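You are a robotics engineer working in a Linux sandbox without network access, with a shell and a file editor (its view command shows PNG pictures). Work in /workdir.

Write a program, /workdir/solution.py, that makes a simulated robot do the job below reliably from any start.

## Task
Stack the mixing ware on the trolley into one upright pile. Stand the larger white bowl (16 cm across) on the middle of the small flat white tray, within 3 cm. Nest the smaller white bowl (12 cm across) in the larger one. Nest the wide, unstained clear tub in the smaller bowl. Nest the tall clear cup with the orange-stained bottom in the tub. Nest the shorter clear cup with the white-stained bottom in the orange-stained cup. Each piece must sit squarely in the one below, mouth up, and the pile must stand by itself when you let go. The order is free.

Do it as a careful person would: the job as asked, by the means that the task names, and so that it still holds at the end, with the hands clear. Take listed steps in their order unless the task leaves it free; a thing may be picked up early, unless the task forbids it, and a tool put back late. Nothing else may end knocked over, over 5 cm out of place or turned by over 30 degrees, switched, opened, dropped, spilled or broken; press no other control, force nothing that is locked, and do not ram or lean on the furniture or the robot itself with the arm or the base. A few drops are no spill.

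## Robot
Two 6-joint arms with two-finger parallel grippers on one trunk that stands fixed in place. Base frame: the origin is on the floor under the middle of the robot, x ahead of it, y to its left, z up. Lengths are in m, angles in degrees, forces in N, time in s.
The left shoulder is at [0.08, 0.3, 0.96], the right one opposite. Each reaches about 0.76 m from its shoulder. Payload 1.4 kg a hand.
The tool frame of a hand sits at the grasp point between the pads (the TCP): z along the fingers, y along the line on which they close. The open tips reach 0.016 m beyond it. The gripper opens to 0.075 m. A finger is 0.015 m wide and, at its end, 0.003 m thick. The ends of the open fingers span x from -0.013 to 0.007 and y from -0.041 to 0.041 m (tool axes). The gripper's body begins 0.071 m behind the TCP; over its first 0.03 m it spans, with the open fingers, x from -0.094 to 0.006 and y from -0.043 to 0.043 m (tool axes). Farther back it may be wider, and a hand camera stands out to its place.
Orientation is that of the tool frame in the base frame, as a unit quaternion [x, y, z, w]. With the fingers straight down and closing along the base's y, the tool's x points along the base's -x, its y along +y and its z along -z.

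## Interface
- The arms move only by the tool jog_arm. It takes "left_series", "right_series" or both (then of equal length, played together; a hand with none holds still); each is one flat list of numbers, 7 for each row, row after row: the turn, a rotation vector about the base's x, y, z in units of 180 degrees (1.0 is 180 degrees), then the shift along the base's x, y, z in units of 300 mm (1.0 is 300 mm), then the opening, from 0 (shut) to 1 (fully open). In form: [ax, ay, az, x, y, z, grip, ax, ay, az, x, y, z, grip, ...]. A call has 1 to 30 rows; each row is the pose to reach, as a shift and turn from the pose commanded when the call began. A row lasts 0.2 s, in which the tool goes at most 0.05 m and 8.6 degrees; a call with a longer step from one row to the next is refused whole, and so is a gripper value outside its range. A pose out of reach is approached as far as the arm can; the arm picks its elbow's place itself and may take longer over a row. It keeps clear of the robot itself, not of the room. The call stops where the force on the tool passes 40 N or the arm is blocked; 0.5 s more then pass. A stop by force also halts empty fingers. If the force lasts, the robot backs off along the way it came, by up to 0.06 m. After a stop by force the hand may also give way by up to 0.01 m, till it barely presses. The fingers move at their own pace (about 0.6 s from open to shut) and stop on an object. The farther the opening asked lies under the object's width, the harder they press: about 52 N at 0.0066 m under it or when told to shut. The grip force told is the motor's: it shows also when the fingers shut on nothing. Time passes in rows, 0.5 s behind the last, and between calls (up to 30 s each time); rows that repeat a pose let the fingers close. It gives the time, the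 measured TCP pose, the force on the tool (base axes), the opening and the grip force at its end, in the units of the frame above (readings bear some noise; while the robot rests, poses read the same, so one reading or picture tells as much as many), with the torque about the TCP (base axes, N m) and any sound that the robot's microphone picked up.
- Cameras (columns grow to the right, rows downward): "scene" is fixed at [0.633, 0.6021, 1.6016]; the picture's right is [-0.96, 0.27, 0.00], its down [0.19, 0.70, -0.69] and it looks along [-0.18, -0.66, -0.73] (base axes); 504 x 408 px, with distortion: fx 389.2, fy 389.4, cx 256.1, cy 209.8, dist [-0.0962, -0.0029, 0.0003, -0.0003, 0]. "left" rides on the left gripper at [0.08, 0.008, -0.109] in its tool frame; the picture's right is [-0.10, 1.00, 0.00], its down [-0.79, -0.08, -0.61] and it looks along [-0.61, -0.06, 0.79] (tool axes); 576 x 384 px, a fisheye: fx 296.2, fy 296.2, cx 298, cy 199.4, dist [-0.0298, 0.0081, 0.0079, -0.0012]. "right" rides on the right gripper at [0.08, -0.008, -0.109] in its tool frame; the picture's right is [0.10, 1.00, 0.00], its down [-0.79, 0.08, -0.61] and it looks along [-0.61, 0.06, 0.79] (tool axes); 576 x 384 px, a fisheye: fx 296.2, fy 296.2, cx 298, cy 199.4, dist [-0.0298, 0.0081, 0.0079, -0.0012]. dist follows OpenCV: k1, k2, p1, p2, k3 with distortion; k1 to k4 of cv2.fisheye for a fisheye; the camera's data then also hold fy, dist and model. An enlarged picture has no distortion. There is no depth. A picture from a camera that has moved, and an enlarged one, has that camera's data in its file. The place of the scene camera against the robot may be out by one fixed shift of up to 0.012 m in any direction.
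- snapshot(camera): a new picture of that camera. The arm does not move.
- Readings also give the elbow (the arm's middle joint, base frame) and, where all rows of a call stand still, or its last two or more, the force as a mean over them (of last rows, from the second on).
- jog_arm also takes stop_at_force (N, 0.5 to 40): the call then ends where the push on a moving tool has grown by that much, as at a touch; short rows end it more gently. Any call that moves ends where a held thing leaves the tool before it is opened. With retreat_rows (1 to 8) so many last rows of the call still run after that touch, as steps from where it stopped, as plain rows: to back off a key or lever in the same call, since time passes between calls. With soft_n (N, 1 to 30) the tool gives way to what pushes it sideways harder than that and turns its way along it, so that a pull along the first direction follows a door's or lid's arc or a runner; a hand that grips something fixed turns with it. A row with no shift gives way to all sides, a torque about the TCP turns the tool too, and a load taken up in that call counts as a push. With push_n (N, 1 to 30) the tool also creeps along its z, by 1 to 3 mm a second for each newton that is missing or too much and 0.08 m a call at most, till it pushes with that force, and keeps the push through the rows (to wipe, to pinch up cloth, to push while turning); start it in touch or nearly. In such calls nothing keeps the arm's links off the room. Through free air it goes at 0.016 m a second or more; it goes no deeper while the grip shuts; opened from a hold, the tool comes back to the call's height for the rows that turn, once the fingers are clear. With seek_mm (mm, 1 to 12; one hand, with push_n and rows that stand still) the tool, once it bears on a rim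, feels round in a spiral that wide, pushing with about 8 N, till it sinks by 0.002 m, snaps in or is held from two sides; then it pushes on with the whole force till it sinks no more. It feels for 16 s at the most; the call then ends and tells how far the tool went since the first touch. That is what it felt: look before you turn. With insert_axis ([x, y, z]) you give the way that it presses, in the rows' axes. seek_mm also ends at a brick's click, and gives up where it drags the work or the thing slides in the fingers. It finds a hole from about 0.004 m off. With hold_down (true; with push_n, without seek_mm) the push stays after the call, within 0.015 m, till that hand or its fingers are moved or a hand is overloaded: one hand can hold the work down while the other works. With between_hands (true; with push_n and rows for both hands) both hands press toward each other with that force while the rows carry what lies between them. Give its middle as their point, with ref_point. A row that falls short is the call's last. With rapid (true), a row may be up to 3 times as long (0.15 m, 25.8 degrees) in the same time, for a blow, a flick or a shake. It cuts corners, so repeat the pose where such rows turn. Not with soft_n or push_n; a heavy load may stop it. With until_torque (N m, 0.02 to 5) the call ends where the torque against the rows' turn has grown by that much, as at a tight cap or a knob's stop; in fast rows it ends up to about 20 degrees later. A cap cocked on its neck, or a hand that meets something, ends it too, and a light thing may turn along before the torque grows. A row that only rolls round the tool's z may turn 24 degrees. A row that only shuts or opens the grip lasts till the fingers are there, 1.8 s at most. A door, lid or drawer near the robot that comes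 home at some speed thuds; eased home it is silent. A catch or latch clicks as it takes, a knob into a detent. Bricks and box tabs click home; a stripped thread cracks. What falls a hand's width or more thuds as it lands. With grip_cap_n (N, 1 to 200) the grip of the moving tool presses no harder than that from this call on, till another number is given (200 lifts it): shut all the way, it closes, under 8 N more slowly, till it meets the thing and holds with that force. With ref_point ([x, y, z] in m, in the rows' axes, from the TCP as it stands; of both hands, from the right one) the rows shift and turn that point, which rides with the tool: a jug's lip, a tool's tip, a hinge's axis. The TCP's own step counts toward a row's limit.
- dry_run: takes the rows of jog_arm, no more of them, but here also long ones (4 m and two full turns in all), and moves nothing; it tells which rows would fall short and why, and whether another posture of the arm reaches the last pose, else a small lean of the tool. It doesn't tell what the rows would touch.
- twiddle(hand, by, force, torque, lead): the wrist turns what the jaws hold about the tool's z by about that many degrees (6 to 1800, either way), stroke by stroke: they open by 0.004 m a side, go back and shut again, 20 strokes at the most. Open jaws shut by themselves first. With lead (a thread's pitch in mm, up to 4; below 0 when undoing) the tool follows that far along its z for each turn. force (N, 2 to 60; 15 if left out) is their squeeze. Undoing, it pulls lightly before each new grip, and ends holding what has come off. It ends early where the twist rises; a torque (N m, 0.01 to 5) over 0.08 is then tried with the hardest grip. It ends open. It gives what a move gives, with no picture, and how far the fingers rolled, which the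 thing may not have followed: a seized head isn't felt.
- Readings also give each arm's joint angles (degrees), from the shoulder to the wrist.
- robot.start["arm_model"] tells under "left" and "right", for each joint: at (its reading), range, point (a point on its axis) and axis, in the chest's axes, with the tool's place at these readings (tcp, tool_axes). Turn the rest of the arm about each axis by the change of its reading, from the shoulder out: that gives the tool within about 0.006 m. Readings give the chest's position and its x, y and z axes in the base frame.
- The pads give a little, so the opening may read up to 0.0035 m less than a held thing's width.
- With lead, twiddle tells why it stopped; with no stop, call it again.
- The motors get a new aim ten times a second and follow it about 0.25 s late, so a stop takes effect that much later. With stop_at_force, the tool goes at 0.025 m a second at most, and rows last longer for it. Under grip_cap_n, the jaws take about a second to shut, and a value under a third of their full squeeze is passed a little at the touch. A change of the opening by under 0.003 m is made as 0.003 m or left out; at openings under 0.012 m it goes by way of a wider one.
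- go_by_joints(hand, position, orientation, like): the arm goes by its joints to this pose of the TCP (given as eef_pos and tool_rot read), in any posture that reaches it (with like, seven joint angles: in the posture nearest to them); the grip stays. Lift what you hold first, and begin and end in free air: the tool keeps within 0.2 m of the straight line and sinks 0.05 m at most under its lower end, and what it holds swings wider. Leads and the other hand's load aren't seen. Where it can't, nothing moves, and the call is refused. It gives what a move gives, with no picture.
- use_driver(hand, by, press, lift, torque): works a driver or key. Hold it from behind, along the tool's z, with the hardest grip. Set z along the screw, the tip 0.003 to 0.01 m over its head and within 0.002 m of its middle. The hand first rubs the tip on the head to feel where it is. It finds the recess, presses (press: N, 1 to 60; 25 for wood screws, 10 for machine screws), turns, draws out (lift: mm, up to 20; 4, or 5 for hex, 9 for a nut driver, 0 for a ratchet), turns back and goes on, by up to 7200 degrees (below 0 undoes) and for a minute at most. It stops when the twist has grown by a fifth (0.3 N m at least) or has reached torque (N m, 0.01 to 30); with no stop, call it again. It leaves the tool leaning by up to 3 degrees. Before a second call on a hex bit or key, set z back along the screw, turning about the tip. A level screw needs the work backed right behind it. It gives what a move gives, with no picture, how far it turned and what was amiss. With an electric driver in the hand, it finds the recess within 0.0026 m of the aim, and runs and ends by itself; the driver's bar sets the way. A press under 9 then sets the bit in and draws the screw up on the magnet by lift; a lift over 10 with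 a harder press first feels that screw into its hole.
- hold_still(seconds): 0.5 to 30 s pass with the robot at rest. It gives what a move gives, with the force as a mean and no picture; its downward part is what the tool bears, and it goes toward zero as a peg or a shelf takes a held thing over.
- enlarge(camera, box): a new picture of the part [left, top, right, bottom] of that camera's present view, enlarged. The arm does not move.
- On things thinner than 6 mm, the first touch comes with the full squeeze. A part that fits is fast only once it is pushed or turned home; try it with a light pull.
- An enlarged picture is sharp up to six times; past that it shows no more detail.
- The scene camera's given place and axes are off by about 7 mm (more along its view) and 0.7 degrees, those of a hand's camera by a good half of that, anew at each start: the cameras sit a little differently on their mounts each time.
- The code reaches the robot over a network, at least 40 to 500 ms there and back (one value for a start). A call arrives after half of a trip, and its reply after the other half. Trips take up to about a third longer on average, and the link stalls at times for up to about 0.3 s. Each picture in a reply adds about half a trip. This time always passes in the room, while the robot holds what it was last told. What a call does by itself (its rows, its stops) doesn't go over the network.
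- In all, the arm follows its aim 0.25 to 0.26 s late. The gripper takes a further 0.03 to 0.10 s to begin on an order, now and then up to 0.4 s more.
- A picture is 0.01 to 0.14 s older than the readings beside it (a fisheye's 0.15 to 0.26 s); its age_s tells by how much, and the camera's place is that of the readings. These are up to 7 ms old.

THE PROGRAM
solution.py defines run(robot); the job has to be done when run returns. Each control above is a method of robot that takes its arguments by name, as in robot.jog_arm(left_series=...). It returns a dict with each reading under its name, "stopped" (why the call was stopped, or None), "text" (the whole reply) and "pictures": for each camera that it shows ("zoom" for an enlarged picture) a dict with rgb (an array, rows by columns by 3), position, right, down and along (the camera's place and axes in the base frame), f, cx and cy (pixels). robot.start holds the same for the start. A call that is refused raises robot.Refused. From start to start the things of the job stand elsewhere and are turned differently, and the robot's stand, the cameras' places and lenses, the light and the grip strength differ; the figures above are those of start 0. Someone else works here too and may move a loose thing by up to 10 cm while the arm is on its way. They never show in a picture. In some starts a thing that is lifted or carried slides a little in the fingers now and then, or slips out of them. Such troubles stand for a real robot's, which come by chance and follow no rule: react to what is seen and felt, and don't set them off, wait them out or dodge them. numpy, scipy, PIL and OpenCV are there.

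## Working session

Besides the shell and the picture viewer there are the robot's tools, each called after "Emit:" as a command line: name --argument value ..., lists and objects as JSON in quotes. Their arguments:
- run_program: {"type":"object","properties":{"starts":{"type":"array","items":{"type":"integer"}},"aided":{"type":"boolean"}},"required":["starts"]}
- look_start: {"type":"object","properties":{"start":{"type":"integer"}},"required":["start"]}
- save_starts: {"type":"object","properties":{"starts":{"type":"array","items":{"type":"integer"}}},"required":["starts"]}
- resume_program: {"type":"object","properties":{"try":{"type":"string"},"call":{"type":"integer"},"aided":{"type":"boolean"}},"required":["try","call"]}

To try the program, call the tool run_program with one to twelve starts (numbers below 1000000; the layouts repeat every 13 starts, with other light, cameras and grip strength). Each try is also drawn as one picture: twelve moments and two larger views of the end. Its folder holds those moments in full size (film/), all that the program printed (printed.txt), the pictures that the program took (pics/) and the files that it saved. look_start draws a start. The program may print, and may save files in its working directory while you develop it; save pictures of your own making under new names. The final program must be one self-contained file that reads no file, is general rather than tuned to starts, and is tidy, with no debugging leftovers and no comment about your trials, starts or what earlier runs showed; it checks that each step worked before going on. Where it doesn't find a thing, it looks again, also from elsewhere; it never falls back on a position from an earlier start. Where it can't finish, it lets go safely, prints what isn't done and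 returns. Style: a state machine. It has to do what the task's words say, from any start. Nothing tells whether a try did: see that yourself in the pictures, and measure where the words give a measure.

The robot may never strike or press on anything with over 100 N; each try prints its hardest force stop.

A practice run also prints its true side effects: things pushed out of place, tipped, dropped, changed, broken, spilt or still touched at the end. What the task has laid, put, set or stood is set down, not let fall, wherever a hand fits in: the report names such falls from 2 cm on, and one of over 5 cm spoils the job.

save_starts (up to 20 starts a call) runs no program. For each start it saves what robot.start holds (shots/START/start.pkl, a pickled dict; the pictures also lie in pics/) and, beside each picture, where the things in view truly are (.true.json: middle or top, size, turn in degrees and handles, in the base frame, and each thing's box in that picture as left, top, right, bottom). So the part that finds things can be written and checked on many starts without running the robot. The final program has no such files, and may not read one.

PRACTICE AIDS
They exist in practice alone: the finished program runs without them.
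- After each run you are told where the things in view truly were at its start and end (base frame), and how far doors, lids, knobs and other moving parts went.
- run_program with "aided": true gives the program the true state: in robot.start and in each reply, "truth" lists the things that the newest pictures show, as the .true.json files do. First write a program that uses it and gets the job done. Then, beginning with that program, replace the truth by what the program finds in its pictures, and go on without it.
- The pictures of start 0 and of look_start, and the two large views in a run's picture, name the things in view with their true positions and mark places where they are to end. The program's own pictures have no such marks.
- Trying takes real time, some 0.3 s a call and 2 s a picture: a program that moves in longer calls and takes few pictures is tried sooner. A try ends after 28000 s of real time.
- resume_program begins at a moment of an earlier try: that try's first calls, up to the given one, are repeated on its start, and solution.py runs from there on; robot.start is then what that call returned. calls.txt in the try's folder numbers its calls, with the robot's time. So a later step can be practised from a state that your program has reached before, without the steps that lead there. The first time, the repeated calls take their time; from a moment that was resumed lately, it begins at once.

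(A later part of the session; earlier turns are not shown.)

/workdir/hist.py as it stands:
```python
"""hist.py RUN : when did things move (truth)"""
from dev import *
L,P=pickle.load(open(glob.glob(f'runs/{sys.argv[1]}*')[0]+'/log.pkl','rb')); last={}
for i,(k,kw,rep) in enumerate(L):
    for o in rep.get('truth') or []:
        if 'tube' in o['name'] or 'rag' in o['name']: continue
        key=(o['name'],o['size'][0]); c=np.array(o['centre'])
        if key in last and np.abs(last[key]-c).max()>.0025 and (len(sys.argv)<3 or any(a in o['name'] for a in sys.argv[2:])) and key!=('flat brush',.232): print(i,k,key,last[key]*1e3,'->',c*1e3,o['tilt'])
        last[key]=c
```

```bash
cd /workdir; sed -n '/choose level 2/,$p' runs/005_start2/dev.txt | cut -c1-200 | grep -v 'in hand \[.0*\.[01] .0*\.[01]* .0*\.[01]*\]' 
```

```text
== choose level 2
   arm right cost 0.00 at [ 435.3 -100.9  895.7] z [ 31. -22. -93.] x [-94.  10. -34.]
== approach level 2
   #81 t85.5 jog r rows 10 [ 436.4 -104.9  943.9] lag [0.9 0.  6.8] 0.7 F [-0.8, -1.0, 1.0] w 0.0361 0 
   #82 fit cam/tool in hand [-0.8 -2.7  5.3] [ 0.5  1.9 -0.1] tray 0.47/0.4 bowl 0.40/0.4 dish 0.99/0.4 tall 0.30/1.0 short 0.51/1.0 tub 0.72/0.8 | 
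   #83 t87.0 jog r rows 3 [ 433.2 -103.7  922. ] lag [ 0.8 -0.8 -2.6] 0.8 F [4.0, 1.8, 1.0] w 0.0361 0 
   #84 t88.1 jog r rows 2 [ 432.7 -102.9  929.9] lag [ 0.2 -0.9 -4.1] 1.0 F [3.5, 1.3, 0.2] w 0.0361 0 
== grasp level 2
   #85 t89.5 jog r rows 4 [ 431.4 -106.5  901.2] lag [-1.2  0.8 -3.8] 0.6 F [4.3, 3.5, 0.7] w 0.0361 0 
   #86 fit cam/tool in hand [0.7 0.8 0.1] [ 0.1 -0.2 -0.1] tray 0.28/0.4 bowl 0.49/0.4 dish 0.95/0.4 tall 0.17/1.0 short 0.47/1.0 tub 0.66/1.0 | 
   #87 t91.0 jog r rows 2 [ 432.8 -107.8  898.3] lag [-1.6  2.7 -2.9] 0.2 F [3.7, 3.2, 0.9] w 0.0361 0 
   #88 t92.0 jog r rows 2 [ 433.1 -111.5  898.3] lag [-1.6  0.9 -2. ] 0.3 F [-2.0, -0.3, -1.1] w 0.0361 0 
   #89 t93.0 jog r rows 2 [ 433.5 -110.7  898.8] lag [-1.3 -0.1 -0.7] 0.5 F [-3.3, -2.2, -1.1] w 0.0361 0 
   #90 t94.0 jog r rows 2 [ 433.2 -110.5  898.6] lag [-1.2 -0.8  0.5] 0.4 F [-2.5, -1.3, -0.3] w 0.0361 0 
   #91 t95.2 jog r rows 2 [ 432.2 -110.1  898.6] lag [-2.2 -0.4  0.5] 0.2 F [-3.2, -3.2, 0.7] w 0.0051 50 
== lift level 2
   #92 t96.6 jog r rows 4 [ 433.  -110.9  922.8] lag [-1.4 -1.2 -5.3] 0.8 F [-5.8, -3.5, -3.5] w 0.0051 50 
   #93 fit tub in hand [-0.3  0.8 -0.9] [-1.9  0.1 -3.4] tub 0.60/1.0 | tub [ 425.2 -164.1  876.4] lean 2.4 (true [ 422. -173.  877.] tilt 2 err [ 3.2  8.9 -0.6])
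== carry level 2
   #94 t100.2 jog r rows 13 [328.3  61.8 988.6] lag [-0.8 -2.9  2.8] 0.7 F [-2.7, -5.5, -2.4] w 0.0051 50 
== lower level 2
   #95 fit tub in hand [ 0.1 -0.5 -0.4] [ 0.1 -0.5  0.4] tub 0.57/1.0 | tub [380.4  35.3 939. ] lean 0.3 (true [378.  25. 937.] tilt 0 err [ 2.4 10.3  2. ])
   #96 fit cam/tool in scene [-0.4 -1.5  1.9] [-0.  -0.2 -0.1] tub 0.78/1.0 | tub [382.5  35.2 937.6] lean 0.4 (true [378.  25. 937.] tilt 0 err [ 4.5 10.2  0.6])
   #97 t102.2 jog r rows 3 [328.1  67.7 976.1] lag [ 0.6 -0.3  3.2] 0.6 F [1.4, 2.9, 2.0] w 0.0051 50 
   #98 t103.2 jog r rows 2 [326.2  65.2 974.2] lag [ 0.1 -0.3  1.7] 0.4 F [-3.4, -6.4, -3.6] w 0.0051 50 
   #99 fit tub in hand [-0.  -0.  -0.1] [ 0.   0.1 -0. ] tub 0.61/1.0 | tub [380.4  38.2 923.3] lean 0.5 (true [376.  29. 923.] tilt 0 err [4.4 9.2 0.3])
   #100 fit cam/tool in scene [-0.5 -0.   0.2] [-0.  -0.2 -0. ] tub 0.74/1.0 | tub [380.8  38.8 923.2] lean 0.4 (true [376.  29. 923.] tilt 0 err [4.8 9.8 0.2])
   #101 t104.8 jog r rows 3 [325.9  64.8 947. ] lag [-0.3 -0.2 -5.1] 1.0 F [2.7, 3.9, 0.6] w 0.0051 50 
   #102 fit tub in hand [ 0.  -0.3 -0.5] [-0.1 -0.1  0.2] tub 0.60/1.0 | tub [380.9  38.1 895.7] lean 0.6 (true [375.  28. 895.] tilt 1 err [ 5.9 10.1  0.7])
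   #103 fit cam/tool in scene [ 0.1 -0.1 -0.4] [-0.2  0.1  0.1] tub 0.74/1.0 | tub [380.6  37.9 895.9] lean 0.7 (true [375.  28. 895.] tilt 1 err [5.6 9.9 0.9])
   #104 t106.3 jog r rows 2 [326.1  64.8 942.5] lag [-0.3 -0.4 -5.6] 1.1 F [3.7, 5.4, 3.3] w 0.0051 50 
   #105 fit tub in hand [-0.1  0.6  0.7] [ 0.3  0.5 -0.4] tub 0.55/1.0 | tub [379.8  37.7 891.9] lean 0.6 (true [376.  27. 891.] tilt 0 err [ 3.8 10.7  0.9])
   #106 fit cam/tool in scene [-0.1 -0.9  0.8] [ 0.2 -0.5 -0. ] tub 0.72/1.0 | tub [381.2  37.7 891.5] lean 0.1 (true [376.  27. 891.] tilt 0 err [ 5.2 10.7  0.5])
== release level 2
   #107 t108.0 jog r rows 2 [326.5  64.4 942.4] lag [ 0.1 -0.8 -5.7] 0.9 F [3.3, 4.2, 1.1] w 0.0161 0 
   #108 t109.6 jog r rows 5 [320.4  68.2 992.6] lag [ 0.3 -1.6  0.2] 0.1 F [-0.2, 0.7, -0.1] w 0.0161 0 
   #109 t113.0 jog r rows 13 [ 254.6 -309.  1112. ] lag [ 0.  -0.5 -1.5] 0.2 F [-0.3, 2.1, -2.8] w 0.0161 0 
   #110 fit tub in scene [ 2.  -0.9 -1.5] [0.3 0.7 0. ] tub 0.74/1.0 | tub [383.1  39.  890. ] lean 0.9 (true [377.  28. 889.] tilt 1 err [ 6.1 11.   1. ])
      tray [375.8  36.6 800. ] lean 0.0 (true [373.  27. 806.] tilt 0 err [ 2.8  9.6 -6. ])
      bowl [377.8  36.3 836.8] lean 0.2 (true [374.  27. 838.] tilt 0 err [ 3.8  9.3 -1.2])
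      dish [381.   38.3 838.9] lean 0.3 (true [377.  28. 839.] tilt 0 err [ 4.  10.3 -0.1])
      tall [ 560.8 -152.5  870. ] lean 0.0 (true [ 560. -160.  870.] tilt 0 err [0.8 7.5 0. ])
      short [703.4 204.1 855. ] lean 0.0 (true [700. 197. 855.] tilt 0 err [3.4 7.1 0. ])
      tin [389.4 362.2 862.5] lean 0.0 (true [384. 353. 862.] tilt 0 err [5.4 9.2 0.5])
      tub [383.1  39.  890. ] lean 0.9 (true [377.  28. 889.] tilt 1 err [ 6.1 11.   1. ])
== choose level 3
   arm right cost 0.38 at [ 554.6 -107.8  934.2] z [ 57.  -7. -82.] x [-82.  -5. -57.]
== approach level 3
   #111 t116.3 jog r rows 12 [ 546.  -114.6  985.8] lag [-2.6 -2.2  3.3] 0.3 F [-5.4, -3.3, -1.4] w 0.0361 0 
   #112 fit cam/tool in hand [ 3.4 -3.9 -4.1] [-0.3  0.5  0.2] tall 0.63/0.7 short 0.53/1.0 | 
   #113 t117.9 jog r rows 3 [ 556.4 -108.5  970.8] lag [-0.1 -1.2  3.4] 0.4 F [1.6, 1.3, 1.5] w 0.0361 0 
== grasp level 3
   #114 t119.4 jog r rows 4 [ 553.3 -111.6  932.3] lag [-1.  -0.7 -4.1] 0.6 F [4.0, 1.8, 1.2] w 0.0361 0 
   #115 fit cam/tool in hand [0.7 1.1 0.6] [-0.  -0.1 -0.2] tall 0.70/0.9 short 0.52/1.0 | 
   #116 t120.9 jog r rows 2 [ 554.2 -112.7  932.7] lag [-1.3  0.1 -8.2] 1.2 F [6.4, 4.8, 0.5] w 0.0361 0 
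   #117 t121.9 jog r rows 2 [ 555.1 -112.1  938.2] lag [-0.8  1.5 -6.8] 0.6 F [6.1, 2.6, 0.9] w 0.0361 0 
   #118 t123.0 jog r rows 2 [ 554.3 -113.   938.7] lag [-1.   2.  -4.9] 0.5 F [-2.7, -1.9, -1.5] w 0.0361 0 
   #119 t124.0 jog r rows 2 [ 554.4 -113.   938.9] lag [-1.1  2.5 -2.8] 0.5 F [3.6, 1.0, 0.6] w 0.0361 0 
   #120 t125.0 jog r rows 2 [ 554.8 -114.7  938.4] lag [-0.9  1.3 -1.2] 0.4 F [0.1, 0.6, -1.1] w 0.0361 0 
   #121 t126.4 jog r rows 2 [ 555.1 -114.6  936.3] lag [-0.6  1.4 -3.3] 0.3 F [3.8, 2.3, 1.1] w 0.0053 50 
== lift level 3
   #122 t127.8 jog r rows 4 [ 553.  -116.6  960.4] lag [-2.7 -0.6 -9.2] 0.6 F [-2.4, -0.1, -2.2] w 0.0053 50 
   #123 fit tall in hand [-0.7  0.9 -0.3] [-0.5 -0.3 -3.4] tall 0.69/0.9 | tall [ 555.3 -154.7  894.4] lean 0.7 (true [ 554. -161.  894.] tilt 1 err [1.3 6.3 0.4])
== carry level 3
   #124 t132.1 jog r rows 16 [ 342.1   47.1 1102.6] lag [-0.9 -2.9  0.6] 0.7 F [-0.7, -2.3, -0.8] w 0.0053 50 
== lower level 3
   #125 fit tall in hand [ 0.1 -0.1 -0.2] [ 0.1 -0.1  0.1] tall 0.70/0.9 | tall [ 381.4   35.5 1035.7] lean 0.2 (true [ 380.   29. 1035.] tilt 0 err [1.4 6.5 0.7])
   #126 fit cam/tool in scene [0.9 4.  1.8] [ 0.  -0.  -0.1] tall 0.79/1.0 | tall [ 378.2   37.5 1033.5] lean 0.2 (true [ 380.   29. 1035.] tilt 0 err [-1.8  8.5 -1.5])
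   #127 t133.7 jog r rows 2 [ 344.3   50.1 1094.3] lag [-2.8 -0.7  2.3] 0.3 F [0.2, 0.9, 2.0] w 0.0053 50 
   #128 t134.7 jog r rows 2 [ 345.5   49.2 1090.4] lag [-3.5  0.5  0.2] 0.4 F [1.2, 1.9, 1.7] w 0.0053 50 
   #129 t135.7 jog r rows 2 [ 347.5   48.  1088.7] lag [-2.1  0.6 -3.6] 0.6 F [2.6, 3.8, 2.3] w 0.0053 50 
   #130 t136.7 jog r rows 2 [ 347.2   48.  1088.9] lag [-1.1  0.7 -7.2] 1.0 F [2.1, 1.3, 0.4] w 0.0053 50 
   #131 t137.7 jog r rows 2 [ 346.2   47.5 1092.5] lag [-1.1  0.3 -7.3] 1.1 F [1.8, 2.1, -0.2] w 0.0053 50 
   #132 fit tall in hand [-0.  0.  0.] [ 0.1 -0.  -0. ] tall 0.69/0.9 | tall [ 382.5   38.2 1023.4] lean 0.1 (true [ 384.   31. 1025.] tilt 0 err [-1.5  7.2 -1.6])
   #133 fit cam/tool in scene [-0.3  1.2  0.7] [-0.1 -0.   0. ] tall 0.80/1.0 | tall [ 381.7   39.4 1022.8] lean 0.2 (true [ 384.   31. 1025.] tilt 0 err [-2.3  8.4 -2.2])
   #134 t140.0 jog r rows 6 [ 346.7   47.3 1046.9] lag [-1.3  0.7 -4.4] 1.0 F [2.1, 4.2, 1.5] w 0.0053 50 
   #135 fit tall in hand [ 0.   0.  -0.1] [-0.   0.1  0.1] tall 0.68/0.9 | tall [382.3  39.4 977.1] lean 0.3 (true [384.  31. 979.] tilt 0 err [-1.7  8.4 -1.9])
   #136 fit cam/tool in scene [-0.1 -0.1  0.1] [-0. -0. -0.] tall 0.84/1.0 | tall [382.4  39.6 977.1] lean 0.3 (true [384.  31. 979.] tilt 0 err [-1.6  8.6 -1.9])
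   #137 t142.2 jog r rows 6 [347.2  47.3 995.6] lag [-0.8  1.3 -4. ] 0.8 F [2.4, 4.6, 1.8] w 0.0053 50 
   #138 fit tall in hand [-0.  0.  0.] [-0.  0. -0.] tall 0.75/0.9 | tall [383.1  39.1 926. ] lean 0.1 (true [385.  30. 928.] tilt 0 err [-1.9  9.1 -2. ])
   #139 fit cam/tool in scene [ 0.2 -0.7  0.2] [ 0.1  0.  -0. ] tall 0.84/1.0 | tall [383.7  38.7 925.8] lean 0.2 (true [385.  30. 928.] tilt 0 err [-1.3  8.7 -2.2])
   #140 t143.9 jog r rows 2 [346.1  46.2 984.7] lag [-0.9  0.4 -3.7] 1.0 F [-1.1, -0.6, -2.1] w 0.0053 50 
   #141 fit tall in hand [-0.  0. -0.] [ 0.1 -0.  -0. ] tall 0.72/0.9 | tall [382.4  37.3 914.8] lean 0.3 (true [384.  29. 918.] tilt 0 err [-1.6  8.3 -3.2])
   #142 fit cam/tool in scene [-0.2 -0.6 -0.3] [ 0.  -0.1  0. ] tall 0.86/1.0 | tall [382.9  37.2 915.2] lean 0.1 (true [384.  29. 918.] tilt 0 err [-1.1  8.2 -2.8])
== release level 3
   #143 t145.6 jog r rows 2 [346.7  47.1 985.4] lag [-0.3  1.3 -3. ] 0.6 F [2.8, 3.3, 1.9] w 0.0163 0 
   #144 t147.2 jog r rows 5 [ 344.2   46.4 1027.9] lag [ 0.8 -1.1 -5.3] 0.4 F [-1.8, -2.9, -4.4] w 0.0163 0 
   #145 t150.1 jog r rows 11 [ 263.2 -310.3 1113. ] lag [ 0.5 -2.  -2.3] 0.4 F [-0.1, 1.2, -0.7] w 0.0163 0 
   #146 fit tall in scene [ 3.4 -0.8 -4.6] [0.8 1.5 0. ] tall 0.85/1.0 | tall [385.3  39.7 910.6] lean 1.8 (true [385.  31. 912.] tilt 2 err [ 0.3  8.7 -1.4])
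      tray [375.8  36.6 800. ] lean 0.0 (true [373.  27. 806.] tilt 0 err [ 2.8  9.6 -6. ])
      bowl [377.8  36.3 836.8] lean 0.2 (true [374.  27. 838.] tilt 0 err [ 3.8  9.3 -1.2])
      dish [381.   38.3 838.9] lean 0.3 (true [377.  28. 839.] tilt 0 err [ 4.  10.3 -0.1])
      tall [385.3  39.7 910.6] lean 1.8 (true [385.  31. 912.] tilt 2 err [ 0.3  8.7 -1.4])
      short [703.4 204.1 855. ] lean 0.0 (true [700. 197. 855.] tilt 0 err [3.4 7.1 0. ])
      tin [389.4 362.2 862.5] lean 0.0 (true [384. 353. 862.] tilt 0 err [5.4 9.2 0.5])
      tub [383.1  39.  890. ] lean 0.9 (true [377.  29. 889.] tilt 2 err [ 6.1 10.   1. ])
== choose level 4
   arm left cost 0.84 at [682.6 240.6 912.2] z [ 69.  17. -70.] x [-64. -31. -70.]
== approach level 4
   #147 t154.0 jog l rows 13 [669.7 214.8 966.4] lag [-0.6 -4.5  4.5] 1.0 F [-15.5, 3.2, -4.1] w 0.0361 0 
   #148 fit cam/tool in hand [ 14.5 -15.4  -3.4] [ 0.9  0.  -0.3] short 0.61/0.8 | 
   #149 t155.7 jog l rows 4 [676.5 240.1 959.9] lag [-1.6 -2.3  6.2] 0.7 F [-7.1, 0.6, -1.8] w 0.0361 0 
== grasp level 4
   #150 t157.1 jog l rows 4 [679.4 237.3 925.2] lag [-1.2 -0.   4. ] 0.4 F [0.9, -0.7, 1.4] w 0.0361 0 
   #151 fit cam/tool in hand [-0.9  2.   0.8] [-0.   0.2 -0.1] short 0.55/0.9 | 
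   #152 t158.5 jog l rows 2 [680.4 233.8 924. ] lag [0.4 1.5 4.4] 0.3 F [3.5, 0.1, 1.6] w 0.0361 0 
   #153 t159.5 jog l rows 2 [679.4 231.2 920.4] lag [1.  0.3 1.2] 0.0 F [4.7, 0.4, 1.0] w 0.0361 0 
   #154 t160.5 jog l rows 2 [677.3 232.  914.9] lag [-0.4 -0.  -7.5] 0.9 F [8.9, -1.8, 1.0] w 0.0361 0 
   #155 t161.5 jog l rows 2 [677.7 232.3 918.3] lag [ -1.5  -0.1 -12.7] 1.4 F [-0.3, -0.3, -2.4] w 0.0361 0 
   #156 t162.5 jog l rows 2 [679.4 232.5 925.9] lag [ -0.9   0.1 -10.4] 1.3 F [10.6, -1.2, 0.4] w 0.0361 0 
   #157 t163.7 jog l rows 2 [679.4 232.1 925.7] lag [ -0.9  -0.3 -10.6] 1.3 F [3.7, 0.1, 0.0] w 0.0018 50 
== lift level 4
   #158 t165.1 jog l rows 4 [679.3 232.1 961.9] lag [-1.  -0.3 -4.4] 0.5 F [-3.2, 0.4, -2.0] w 0.0018 50 
   #159 fit short in hand [-0.9  1.2  1.1] [ 0.1 -0.7 -1.4] short 0.53/0.9 | short [703.2 204.8 892.9] lean 1.6 (true [699. 198. 892.] tilt 1 err [4.2 6.8 0.9])
== carry level 4
   #160 t169.8 jog l rows 18 [ 368.5   67.3 1125.9] lag [ 0.5 -1.7 -4.2] 1.2 F [3.1, -2.3, 3.5] w 0.0018 50 
== lower level 4
   #161 fit short in hand [-0.1  0.  -0. ] [ 0.3 -0.1 -0.1] short 0.55/0.9 | short [ 384.    38.4 1055.6] lean 1.2 (true [ 386.   42. 1058.] tilt 3 err [-2.  -3.6 -2.4])
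   #162 fit cam/tool in scene [-3.2 10.3 -0.9] [-1.  -1.6  0.9] short 0.74/1.0 | short [ 385.1   50.7 1056.8] lean 2.5 (true [ 386.   42. 1058.] tilt 3 err [-0.9  8.7 -1.2])
   #163 t171.6 jog l rows 3 [ 369.2   60.7 1118.7] lag [ 1.3  0.7 -1.8] 1.0 F [2.2, -2.6, 3.9] w 0.0018 50 
   #164 t172.6 jog l rows 2 [ 368.    58.1 1117.8] lag [ 0.9  0.5 -0.3] 0.6 F [2.2, -1.7, 2.8] w 0.0018 50 
   #165 fit short in hand [ 0. -0. -0.] [-0.  0.  0.] short 0.54/0.9 | short [ 384.7   38.7 1050.4] lean 0.4 (true [ 386.   31. 1052.] tilt 1 err [-1.3  7.7 -1.6])
   #166 fit cam/tool in scene [-0.1  0.2  0.4] [-0.1 -0.   0. ] short 0.70/1.0 | short [ 385.    39.  1050.1] lean 0.4 (true [ 386.   31. 1052.] tilt 1 err [-1.   8.  -1.9])
   #167 t174.9 jog l rows 6 [ 367.4   56.4 1067.9] lag [ 0.3 -1.2 -0.4] 0.5 F [2.0, -3.0, 3.0] w 0.0018 50 
   #168 fit short in hand [ 0.  -0.1 -0. ] [ 0. -0. -0.] short 0.60/0.9 | short [ 383.5   37.2 1000. ] lean 0.5 (true [ 384.   29. 1001.] tilt 0 err [-0.5  8.2 -1. ])
   #169 fit cam/tool in scene [-0.4 -0.1  0.3] [-0. -0. -0.] short 0.72/1.0 | short [ 384.1   37.3 1000.1] lean 0.4 (true [ 384.   29. 1001.] tilt 0 err [ 0.1  8.3 -0.9])
   #170 t177.3 jog l rows 6 [ 366.1   57.  1018.7] lag [-1.1 -2.4 -1.1] 0.8 F [2.0, -3.4, 0.8] w 0.0018 50 
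   #171 fit short in hand [-0.  0. -0.] [-0.  -0.1 -0. ] short 0.43/0.9 | short [382.9  38.1 950.8] lean 0.3 (true [383.  30. 952.] tilt 0 err [-0.1  8.1 -1.2])
   #172 fit cam/tool in scene [-0.3  0.4  0.8] [-0.2 -0.1  0.1] short 0.59/1.0 | short [383.6  38.8 950.3] lean 0.3 (true [383.  30. 952.] tilt 0 err [ 0.6  8.8 -1.7])
   #173 t178.8 jog l rows 2 [ 366.4   58.  1008.2] lag [-1.6 -1.9 -1.7] 0.6 F [-0.2, 1.1, -0.9] w 0.0018 50 
   #174 fit short in hand [-0.2  0.2  0.1] [ 0.   0.1 -0.1] short 0.39/0.9 | short [384.2  40.  940. ] lean 0.2 (true [384.  31. 942.] tilt 0 err [ 0.2  9.  -2. ])
   #175 fit cam/tool in scene [-0.2 -0.6 -0.2] [ 0.1  0.  -0.1] short 0.55/1.0 | short [384.4  39.3 940.4] lean 0.3 (true [384.  31. 942.] tilt 0 err [ 0.4  8.3 -1.6])
== release level 4
   #176 t180.5 jog l rows 2 [ 366.7   57.8 1008.5] lag [-1.3 -2.1 -1.4] 0.5 F [1.6, -2.7, 1.5] w 0.0159 0 
   #177 t182.1 jog l rows 5 [ 364.7   62.  1047.8] lag [-1.6 -2.3 -6.9] 0.7 F [0.1, -0.5, -2.8] w 0.0159 0 
   #178 t184.7 jog l rows 9 [ 255.7  281.2 1118. ] lag [ 0.8  0.4 -1.7] 0.2 F [-0.3, -1.8, -2.1] w 0.0159 0 
   #179 fit short in scene [ -0.3   1.5 -24.7] [ 2.2 -3.   0. ] short 0.49/1.0 | short [384.4  40.8 915.7] lean 3.9 (true [385.  31. 917.] tilt 1 err [-0.6  9.8 -1.3])
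      tray [375.8  36.6 800. ] lean 0.0 (true [373.  27. 806.] tilt 0 err [ 2.8  9.6 -6. ])
      bowl [377.8  36.3 836.8] lean 0.2 (true [374.  27. 838.] tilt 0 err [ 3.8  9.3 -1.2])
      dish [381.   38.3 838.9] lean 0.3 (true [377.  28. 839.] tilt 0 err [ 4.  10.3 -0.1])
      tall [385.3  39.7 910.6] lean 1.8 (true [385.  31. 912.] tilt 1 err [ 0.3  8.7 -1.4])
      short [384.4  40.8 915.7] lean 3.9 (true [385.  31. 917.] tilt 1 err [-0.6  9.8 -1.3])
      tin [389.4 362.2 862.5] lean 0.0 (true [384. 353. 862.] tilt 0 err [5.4 9.2 0.5])
      tub [383.1  39.  890. ] lean 0.9 (true [377.  28. 889.] tilt 1 err [ 6.1 11.   1. ])
cpu 16.486281304000002
```

View /workdir/runs/005_start2/film.png

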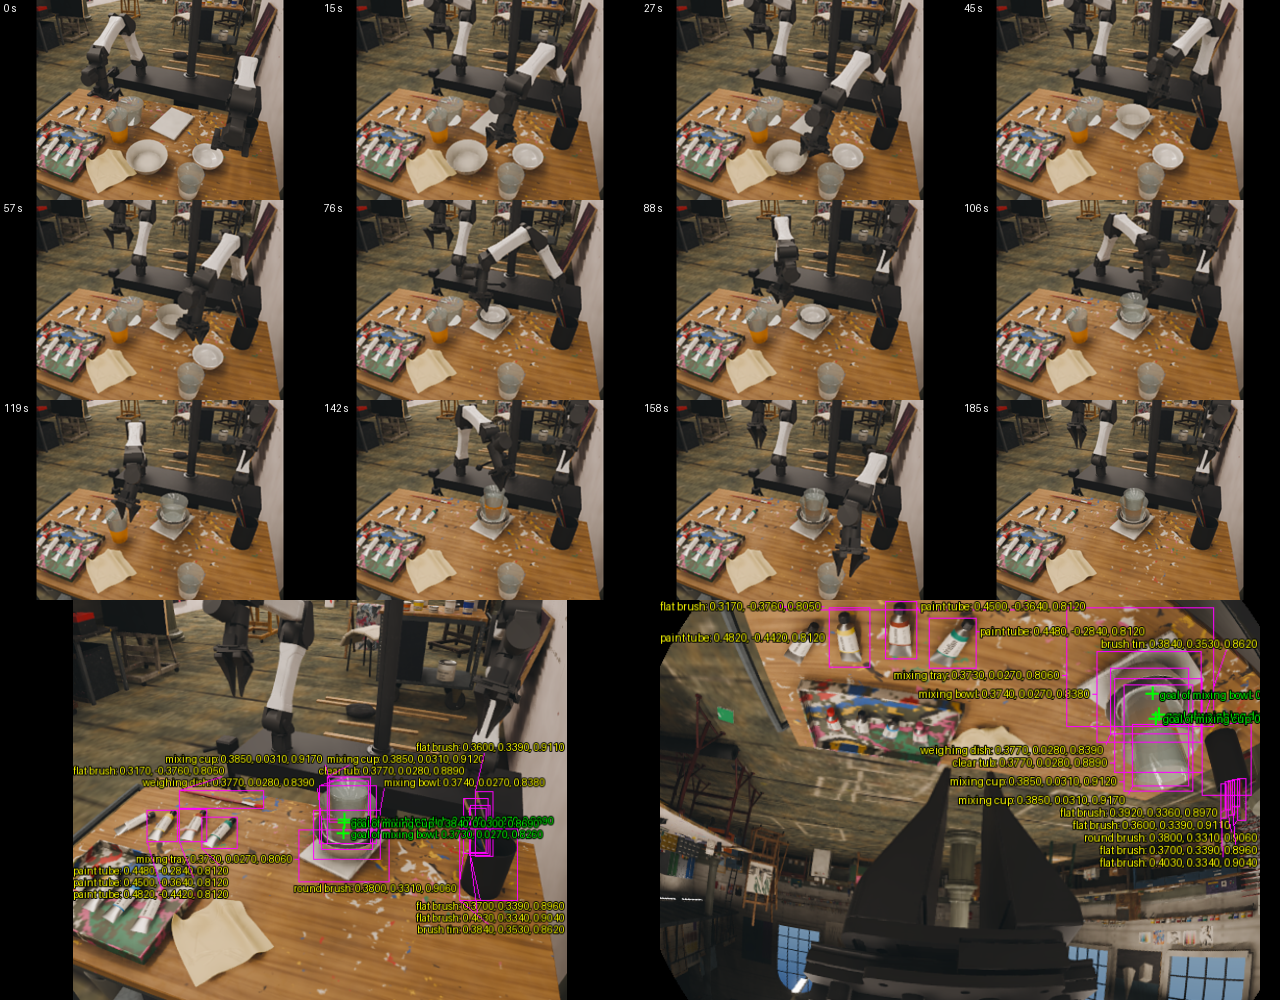

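```bash
cd /workdir
sed -n '/choose level 2/,$p' runs/005_start1/dev.txt | cut -c1-200 | grep -v 'in hand \[.0*\.[01] .0*\.[01]* .0*\.[01]*\]' | grep -v jog; python3 hist.py 005_start1 | tail -30
```

```text
== choose level 2
   arm right cost 0.01 at [ 427.9 -135.   895.7] z [ 37.   9. -93.] x [-68. -65. -34.]
== approach level 2
   #71 fit cam/tool in hand [ 0.7 -6.  -2.6] [ 0.8  0.5 -0.5] tray 0.52/1.0 bowl 0.53/1.0 dish 0.68/1.0 tall 0.30/1.0 short 0.09/1.0 tin 0.57/1.0 tub 0.62/0.9 | 
== grasp level 2
   #75 fit cam/tool in hand [-0.3  1.5 -0. ] [ 0.1 -0.2 -0.4] tray 0.42/1.0 bowl 0.50/1.0 dish 0.48/1.0 tall 0.24/1.0 short 0.18/1.0 tin 0.56/1.0 tub 0.58/1.0 | 
== lift level 2
   #79 fit tub in hand [-1.5  1.1 -0.4] [-1.5 -1.5 -2.9] tub 0.54/1.0 | tub [ 464.1 -184.1  868.8] lean 2.2 (true [ 462. -184.  868.] tilt 2 err [ 2.1 -0.1  0.8])
== carry level 2
== lower level 2
   #81 fit tub in hand [ 0.3  0.1 -0. ] [-0.2  0.3  0.7] tub 0.51/1.0 | tub [479.7  -6.  936.8] lean 0.8 (true [478.  -9. 933.] tilt 2 err [1.7 3.  3.8])
   #82 fit cam/tool in scene [ 1.8 -2.8  1.6] [-0.8  0.7  0.3] tub 0.69/1.0 | tub [481.5  -8.5 934.1] lean 1.8 (true [478.  -9. 933.] tilt 2 err [3.5 0.5 1.1])
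   #85 fit tub in hand [ 0.  -0.1 -0.7] [ 0.4 -0.6 -0.2] tub 0.61/1.0 | tub [481.3  -2.3 924.2] lean 0.7 (true [477.  -3. 922.] tilt 0 err [4.3 0.7 2.2])
   #86 fit cam/tool in scene [0.1 0.3 0.7] [-0.3  0.7 -0. ] tub 0.65/1.0 | tub [480.8  -2.6 923.2] lean 0.3 (true [477.  -3. 922.] tilt 0 err [3.8 0.4 1.2])
   #88 fit tub in hand [-0.  0. -0.] [-0.  0. -0.] tub 0.53/1.0 | tub [480.2  -2.4 902.7] lean 0.4 (true [477.  -3. 902.] tilt 0 err [3.2 0.6 0.7])
   #89 fit cam/tool in scene [ 0.1 -0.2 -0.3] [ 0.1  0.1 -0. ] tub 0.63/1.0 | tub [480.3  -2.8 903. ] lean 0.3 (true [477.  -3. 902.] tilt 0 err [3.3 0.2 1. ])
   #91 fit tub in hand [-0.   0.   0.1] [ 0.   0.2 -0. ] tub 0.53/1.0 | tub [481.1  -2.7 892.7] lean 0.1 (true [478.  -3. 891.] tilt 0 err [3.1 0.3 1.7])
   #92 fit cam/tool in scene [ 0.3 -0.3  0.3] [ 0.  -0.1  0. ] tub 0.65/1.0 | tub [481.3  -3.  892.3] lean 0.0 (true [478.  -3. 891.] tilt 0 err [ 3.3 -0.   1.3])
== release level 2
   #96 fit tub in scene [ 1.1 -0.1 -2.1] [-0.2  0.2  0. ] tub 0.70/1.0 | tub [482.4  -2.6 890.3] lean 0.2 (true [479.  -3. 889.] tilt 0 err [3.4 0.4 1.3])
      tray [481.8  -0.1 800. ] lean 0.0 (true [480.   0. 806.] tilt 0 err [ 1.8 -0.1 -6. ])
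      bowl [482.4  -1.5 837.5] lean 0.2 (true [479.  -2. 838.] tilt 0 err [ 3.4  0.5 -0.5])
      dish [481.4  -2.7 839.4] lean 0.3 (true [479.  -3. 839.] tilt 0 err [2.4 0.3 0.4])
      tall [ 629.3 -131.8  870. ] lean 0.0 (true [ 629. -130.  870.] tilt 0 err [ 0.3 -1.8  0. ])
      short [688.4 203.1 855. ] lean 0.0 (true [685. 205. 855.] tilt 0 err [ 3.4 -1.9  0. ])
      tin [438.7 353.3 862.5] lean 0.0 (true [434. 353. 862.] tilt 0 err [4.7 0.3 0.5])
      tub [482.4  -2.6 890.3] lean 0.2 (true [479.  -3. 889.] tilt 0 err [3.4 0.4 1.3])
== choose level 3
   arm right cost 0.80 at [ 607.8 -171.5  933.8] z [ 63. -16. -76.] x [-70.  31. -64.]
== approach level 3
   #98 fit cam/tool in hand [ 5.4 -0.  -4.1] [ 0.8 -3.4 -1.4] tall 0.67/0.7 | 
== grasp level 3
   #102 fit cam/tool in hand [-0.5  0.5 -1.3] [ 0.1  0.1 -0.1] tall 0.74/0.9 | 
== lift level 3
   #106 fit tall in hand [-1.3 -1.5  1.8] [-0.1 -0.7  2.9] tall 0.65/0.9 | tall [ 623.1 -134.   894.8] lean 0.4 (true [ 623. -130.  893.] tilt 0 err [ 0.1 -4.   1.8])
== carry level 3
Traceback (most recent call last):
  File "solution.py", line 985, in run
    try: _run(_Proxy(robot))
         ~~~~^^^^^^^^^^^^^^^
  File "solution.py", line 918, in run
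    Job(robot).run()
    ~~~~~~~~~~~~~~^^
  File "solution.py", line 762, in run
    state = state()
  File "solution.py", line 971, in g
    r=f(self,*a,**k)
  File "solution.py", line 881, in carry
    rig.follow(arm, find_route(arm, goal, self.posts([piece]), hull_of(piece, arm.tool)), 0.03)
    ~~~~~~~~~~^^^^^^^^^^^^^^^^^^^^^^^^^^^^^^^^^^^^^^^^^^^^^^^^^^^^^^^^^^^^^^^^^^^^^^^^^^^^^^^^^
  File "solution.py", line 699, in follow
    for corner in arm.as_read(np.array(corners)):
                  ~~~~~~~~~~~^^^^^^^^^^^^^^^^^^^
  File "solution.py", line 643, in as_read
    out[..., :3, :3] = poses[..., :3, :3] @ self.tool.pose[:3, :3].T @ self.read[:3, :3]
                       ~~~~~^^^^^^^^^^^^^
IndexError: too many indices for array: array is 0-dimensional, but 2 were indexed

cpu 12.810338863
1 jog_arm ('round brush', 0.232) [432. 331. 906.] -> [433. 338. 910.] 64
24 jog_arm ('mixing bowl', 0.16) [671.  40. 827.] -> [661.  44. 835.] 3
26 jog_arm ('mixing bowl', 0.16) [661.  44. 835.] -> [472.   4. 848.] 3
29 jog_arm ('mixing bowl', 0.16) [472.   4. 848.] -> [479.   0. 851.] 0
36 jog_arm ('mixing bowl', 0.16) [481.  -2. 849.] -> [480.  -1. 840.] 1
51 jog_arm ('weighing dish', 0.12) [470. 201. 824.] -> [455. 204. 831.] 6
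53 jog_arm ('weighing dish', 0.12) [455. 204. 831.] -> [476.   2. 906.] 2
56 jog_arm ('weighing dish', 0.12) [476.   2. 906.] -> [481.  -1. 901.] 0
60 jog_arm ('weighing dish', 0.12) [480.  -1. 900.] -> [480.  -2. 850.] 0
63 jog_arm ('weighing dish', 0.12) [480.  -2. 850.] -> [479.  -3. 839.] 0
77 jog_arm ('clear tub', 0.13) [ 470. -180.  850.] -> [ 467. -182.  852.] 2
78 jog_arm ('clear tub', 0.13) [ 467. -182.  852.] -> [ 462. -184.  868.] 2
80 jog_arm ('clear tub', 0.13) [ 462. -184.  868.] -> [478.  -9. 933.] 2
83 jog_arm ('clear tub', 0.13) [478.  -9. 933.] -> [479.  -1. 916.] 1
84 jog_arm ('clear tub', 0.13) [479.  -1. 916.] -> [477.  -3. 922.] 0
87 jog_arm ('clear tub', 0.13) [477.  -3. 922.] -> [477.  -3. 902.] 0
90 jog_arm ('clear tub', 0.13) [477.  -3. 902.] -> [478.  -3. 891.] 0
104 jog_arm ('mixing cup', 0.094) [ 629. -130.  870.] -> [ 626. -129.  871.] 1
105 jog_arm ('mixing cup', 0.094) [ 626. -129.  871.] -> [ 623. -130.  893.] 0
```

```bash
cd /workdir; cat t_lag.py; cat old/kin.py | head -70; python3 - <<'E'
import pickle,glob,numpy as np
for d in glob.glob('runs/00[23]*/log.pkl'):
    L=pickle.load(open(d,'rb'))
    if isinstance(L,tuple): L=L[0]
    for e in L:
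        try:
            k,kw,rep=e[:3]
        except Exception as ex: print(type(e)); break
        if k=='enlarge' and kw['camera']!='scene':
            z=rep['pictures']['zoom']; print(d,kw,{a:(b if a!='rgb' else b.shape) for a,b in z.items()}); break
E
```

```text
from dev import *
import importlib.util
sp=importlib.util.spec_from_file_location('kin','old/kin.py'); kin=importlib.util.module_from_spec(sp); sp.loader.exec_module(kin)
np.set_printoptions(precision=2)
L,P=pickle.load(open(glob.glob(f'runs/{sys.argv[1]}*')[0]+'/log.pkl','rb'))
aim={h:tool_of(L[0][2],h) for h in('left','right')}; q0={}
def Q(h,T): return kin.ik(h,T[:3,3],T[:3,:3])[0]
for i,(k,kw,rep) in enumerate(L):
    if k!='jog_arm': continue
    for h in aim:
        if h+'_series' in kw:
            r=np.array(kw[h+'_series'][-7:]); aim[h]=advanced(aim[h],r[3:6]*.3,r[:3]*np.pi)
            q=Q(h,tool_of(rep,h))
            if h in q0 and i<62: print(i,h[0],'moved',(q-q0[h]).round(1),'lag',q-Q(h,aim[h]))
            q0[h]=q
import numpy as np
from scipy.spatial.transform import Rotation as Rot
SIDE={'left':1.0,'right':-1.0}
def ik(hand,p,R):
    """p (...,3), R (...,3,3) -> joints dict"""
    s=SIDE[hand]
    W=p+R@np.array([-0.0440,0,-0.1665])
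    d=W-np.array([0.06,0.3*s,0.96])
    yaw=np.arctan2(d[...,1],d[...,0])
    er=np.stack([np.cos(yaw),np.sin(yaw),0*yaw],-1); et=np.stack([-np.sin(yaw),np.cos(yaw),0*yaw],-1)
    z=R[...,2]
    side=np.arcsin(np.clip((z*et).sum(-1),-1,1))
    pitch=np.arctan2((z*er).sum(-1),-z[...,2])
    r=np.hypot(d[...,0],d[...,1])-0.02-0.0740*np.sin(pitch); h=d[...,2]+0.0740*np.cos(pitch)
    L=np.hypot(r,h); a,b=0.264,0.2522
    bend=np.arccos(np.clip((L*L-a*a-b*b)/(2*a*b),-1,1))
    sh=np.arctan2(r,h)-np.arctan2(b*np.sin(bend),a+b*np.cos(bend))
    wr=np.pi-pitch-sh-bend
    x0=-(er*np.cos(pitch)[...,None]+np.array([0,0,1.])*np.sin(pitch)[...,None])
    roll=np.arctan2((np.cross(x0,R[...,0])*z).sum(-1),(x0*R[...,0]).sum(-1))
    return np.degrees(np.stack([yaw,sh,bend,wr,side,roll],-1)),L
```

```bash
cd /workdir; sed -i 's/and i<62/and int(sys.argv[2])<i<int(sys.argv[3])/' t_lag.py; python3 t_lag.py 005_start2 100 180; grep -l '"enlarge"\|enlarge' runs/00[23]*/calls.txt; grep enlarge runs/00[23]*/calls.txt | grep -v scene | head -3
```

```text
101 r moved [ 0.  -0.3  6.6 -6.  -0.1  0.1] lag [-0.14  0.8  -0.25  0.29  0.48 -0.09]
104 r moved [ 0.  -0.6  2.  -2.  -0.3  0.3] lag [-0.15  0.86 -0.26  0.33  0.5  -0.18]
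107 r moved [ 0.  -0.2  0.4 -0.3 -0.2 -0.1] lag [-0.14  0.67  0.12 -0.02  0.28 -0.27]
108 r moved [  1.    0.2 -11.7  10.8  -0.5   1. ] lag [-0.18 -0.45  0.67 -0.33  0.17 -0.21]
109 r moved [-66.8 -58.7  34.5  14.3  22.4 -22.5] lag [-0.01 -0.17  0.47 -0.3  -0.18  0.08]
111 r moved [ 33.7  65.1 -39.9 -25.8 -30.4  38.5] lag [-0.13 -0.6   0.14  0.65  0.16 -0.15]
113 r moved [ 0.3  1.7  1.1 -3.9 -0.6  0.1] lag [-0.18 -0.54  0.23 -0.09  0.24 -0.11]
114 r moved [-0.2 -0.1  8.4 -6.9  0.1 -0. ] lag [-0.1   0.24  0.32 -0.02  0.22  0.18]
116 r moved [-0.1 -0.  -0.  -0.1  0.  -0.1] lag [ 0.01  1.07 -0.38  0.62  0.11  0.38]
117 r moved [ 0.  -1.2  1.2 -1.4 -0.  -0.3] lag [ 0.17  0.7   0.14 -0.14 -0.02  0.25]
118 r moved [-0.   0.2 -0.5  0.8 -0.1  0. ] lag [ 0.3   0.5   0.12 -0.1  -0.21  0.15]
119 r moved [-0.   0.  -0.1  0.1  0.  -0. ] lag [ 0.41  0.34  0.01 -0.01 -0.39  0.04]
120 r moved [-0.4 -0.   0.1  0.   0.5 -0.1] lag [ 0.18  0.14 -0.03  0.1  -0.02 -0.12]
121 r moved [ 0.  -0.   0.5 -0.6 -0.  -0. ] lag [ 0.19  0.13  0.5  -0.53 -0.07 -0.14]
122 r moved [-0.1 -0.2 -5.4  5.9 -0.  -0. ] lag [ 0.1  -0.42  2.63 -1.7  -0.1  -0.17]
124 r moved [ 26.2 -16.9  -6.9  19.3  21.6 -30.1] lag [-0.12 -0.74  0.92 -0.19 -0.19  0.54]
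127 r moved [-0.   0.   2.1 -1.9  0.3 -0.9] lag [ 0.27 -0.27 -0.22  0.53 -0.28  0.5 ]
128 r moved [-0.2 -0.2  1.1 -0.7  0.  -0. ] lag [ 0.46  0.   -0.22  0.56 -0.33  0.43]
129 r moved [-0.4 -0.2  0.7 -0.5  0.2 -0. ] lag [ 0.28  0.12  0.44  0.05 -0.14  0.33]
130 r moved [ 0.   0.1 -0.3  0.3  0.1 -0.1] lag [ 0.11  0.36  0.83 -0.18  0.11  0.16]
131 r moved [ 0.1 -0.3 -0.4  0.3 -0.2  0. ] lag [ 0.06  0.31  0.88 -0.12  0.2  -0.  ]
134 r moved [ -0.1  -4.3  16.9 -12.9   0.1   0. ] lag [-0.01  0.61 -0.16  0.43  0.5   0.05]
137 r moved [  0.1  -1.3  13.4 -12.1  -0.5   0.1] lag [ 0.03  0.75 -0.37  0.36  0.39  0.13]
140 r moved [ 0.  -0.   2.3 -2.   0.  -0.1] lag [ 0.03  0.79 -0.58  0.76  0.23  0.06]
143 r moved [ 0.  -0.2  0.2 -0.6 -0.1  0.1] lag [ 0.06  0.64 -0.34  0.21  0.14  0.19]
144 r moved [ 0.2 -0.2 -9.3  9.4  0.  -0. ] lag [-0.33  0.05  1.02 -0.73  0.51 -0.31]
145 r moved [-59.1 -40.9  14.1  32.2   8.5  -6.6] lag [-0.61 -0.17  0.73 -0.53  0.13 -0.22]
147 l moved [ -8.7  76.8 -46.1 -44.6  25.1 -35.8] lag [-0.38 -0.74  0.67 -0.63 -0.28  0.41]
149 l moved [ 2.4  2.4 -3.4  1.8 -0.1  0.6] lag [-0.17 -1.13  0.96 -0.4  -0.18 -0.1 ]
150 l moved [-0.3  0.8  6.3 -6.9  0.1  0.2] lag [ 0.04 -0.8   0.71 -0.2  -0.15 -0.23]
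152 l moved [-0.4  0.   0.5 -1.   0.3  0.3] lag [ 0.16 -0.25 -0.4   0.39 -0.08 -0.03]
153 l moved [-0.2  0.1  0.6 -0.4 -0.  -0.1] lag [ 0.06  0.34 -0.92  0.6  -0.06  0.04]
154 l moved [ 0.1 -0.1  1.1 -0.5 -0.1 -0. ] lag [ 0.01  0.87 -0.35  0.31 -0.11  0.1 ]
155 l moved [-0.  -0.2 -0.2  0.2  0.2  0.1] lag [-0.05  1.15  0.02  0.18  0.04  0.22]
156 l moved [ 0.1 -0.3 -0.8  0.5 -0.1 -0.2] lag [-0.03  1.15 -0.42  0.51  0.06  0.18]
157 l moved [-0.   0.   0.  -0.1 -0.   0.1] lag [-0.07  1.16 -0.39  0.45  0.04  0.26]
158 l moved [-0.  -0.7 -6.5  6.3  0.1 -0. ] lag [-0.09 -0.07  0.94 -0.55  0.11  0.22]
160 l moved [-38.1 -44.   23.7  33.3  18.8 -24.5] lag [ 0.08  0.95 -0.59  0.65 -0.5   0.15]
163 l moved [-0.3 -0.8  3.  -3.1 -0.5 -1.6] lag [ 0.05  0.64 -0.5   0.5   0.34  0.39]
164 l moved [-0.1  0.   0.  -0.1 -0.7 -0.4] lag [-0.05  0.35 -0.37  0.29  0.46  0.2 ]
167 l moved [ -0.   -2.9  14.7 -11.2  -0.6  -0.1] lag [-0.11  0.67 -0.84  0.71  0.06 -0.04]
170 l moved [ -0.2  -1.3  12.5 -11.    0.3  -0.2] lag [-0.3   0.87 -1.08  1.22 -0.08 -0.43]
173 l moved [-0.  -0.5  3.2 -3.3  0.4  0.2] lag [-0.44  0.62 -0.55  0.79  0.26 -0.44]
176 l moved [ 0.1 -0.1  0.1 -0.2 -0.2  0.1] lag [-0.35  0.53 -0.47  0.59  0.06 -0.35]
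177 l moved [ 0.2 -0.5 -8.5  9.   0.   0.3] lag [-0.51  0.5   0.75 -0.4   0.27 -0.38]
178 l moved [ 48.8 -25.8  -3.   33.6 -44.4  63.5] lag [-0.01  0.13  0.32 -0.23  0.12  0.08]
runs/002_start13/calls.txt
runs/003_start11/calls.txt
runs/003_start12/calls.txt
runs/003_start3/calls.txt
runs/002_start13/calls.txt:1 0.1 s enlarge
runs/002_start13/calls.txt:2 0.3 s enlarge
runs/002_start13/calls.txt:6 4.2 s enlarge
```

```bash
cd /workdir; ls runs/002_start13/pics | head -50; python3 - <<'E'
import pickle,glob,numpy as np
L=pickle.load(open('runs/002_start13/log.pkl','rb'))
print(type(L),len(L),type(L[0]))
for e in L:
    rep=[x for x in (e if isinstance(e,(tuple,list)) else [e]) if isinstance(x,dict) and 'pictures' in x]
    if rep and rep[0]['pictures']:
        for n,z in rep[0]['pictures'].items():
            print(e[0] if isinstance(e,(tuple,list)) else '',n,z['rgb'].shape,z['position'],z['along'],z['f'],z['cx'],z['cy'],z.get('model'))
E
```

```text
000_left.json
000_left.png
000_right.json
000_right.png
000_scene.json
000_scene.png
001_zoom.json
001_zoom.png
002_zoom.json
002_zoom.png
005_scene.json
005_scene.png
006_zoom.json
006_zoom.png
007_zoom.json
007_zoom.png
008_zoom.json
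008_zoom.png
009_zoom.json
009_zoom.png
010_zoom.json
010_zoom.png
011_zoom.json
011_zoom.png
013_right.json
013_right.png
014_zoom.json
014_zoom.png
017_right.json
017_right.png
018_zoom.json
018_zoom.png
020_zoom.json
020_zoom.png
021_zoom.json
021_zoom.png
<class 'list'> 21 <class 'tuple'>
start scene (408, 504, 3) [ 1.0735 -0.0145  1.6438] [-0.6038  0.0588 -0.795 ] 430.3 256.1 209.8 radial
start right (384, 576, 3) [ 0.3179 -0.3089  0.9942] [ 0.6155  0.0659 -0.7854] 296.2 298.0 199.4 fisheye
start left (384, 576, 3) [0.2263 0.3092 0.9947] [ 0.6157 -0.0545 -0.786 ] 296.2 298.0 199.4 fisheye
fingers zoom (576, 576, 3) [0.2263 0.3093 0.9947] [ 0.6158 -0.0541 -0.786 ] 607.9 282.2 232.7 None
hand zoom (408, 504, 3) [ 1.0735 -0.0145  1.6438] [-0.6038  0.0588 -0.795 ] 1228.3 722.0 340.2 None
snap scene (408, 504, 3) [ 1.0735 -0.0145  1.6438] [-0.6038  0.0588 -0.795 ] 430.3 256.1 209.8 radial
bowl zoom (408, 504, 3) [ 1.0735 -0.0145  1.6438] [-0.6038  0.0588 -0.795 ] 1620.1 257.9 -212.1 None
dish zoom (408, 504, 3) [ 1.0735 -0.0145  1.6438] [-0.6038  0.0588 -0.795 ] 1896.3 -11.7 176.5 None
tub zoom (408, 504, 3) [ 1.0735 -0.0145  1.6438] [-0.6038  0.0588 -0.795 ] 1787.4 663.9 100.0 None
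tall zoom (408, 504, 3) [ 1.0735 -0.0145  1.6438] [-0.6038  0.0588 -0.795 ] 1617.5 605.8 -87.3 None
short zoom (408, 504, 3) [ 1.0735 -0.0145  1.6438] [-0.6038  0.0588 -0.795 ] 1737.4 -244.2 3.1 None
tray zoom (408, 504, 3) [ 1.0735 -0.0145  1.6438] [-0.6038  0.0588 -0.795 ] 1925.6 313.1 169.3 None
tubview right (384, 576, 3) [ 0.3857 -0.2791  1.011 ] [ 0.8526  0.275  -0.4444] 296.2 298.0 199.4 fisheye
hand zoom (408, 504, 3) [ 1.0735 -0.0145  1.6438] [-0.6038  0.0588 -0.795 ] 1133.3 635.0 315.7 None
tubview right (384, 576, 3) [ 0.4292 -0.1748  1.038 ] [ 0.5243 -0.4944 -0.6933] 296.2 298.0 199.4 fisheye
hand zoom (408, 504, 3) [ 1.0735 -0.0145  1.6438] [-0.6038  0.0588 -0.795 ] 1126.8 627.3 310.9 None
fingers zoom (576, 576, 3) [ 0.4274 -0.1748  1.0385] [ 0.5277 -0.4932 -0.6916] 607.9 282.2 232.7 None
hand zoom (408, 504, 3) [ 1.0735 -0.0145  1.6438] [-0.6038  0.0588 -0.795 ] 2299.2 1003.0 347.4 None
```

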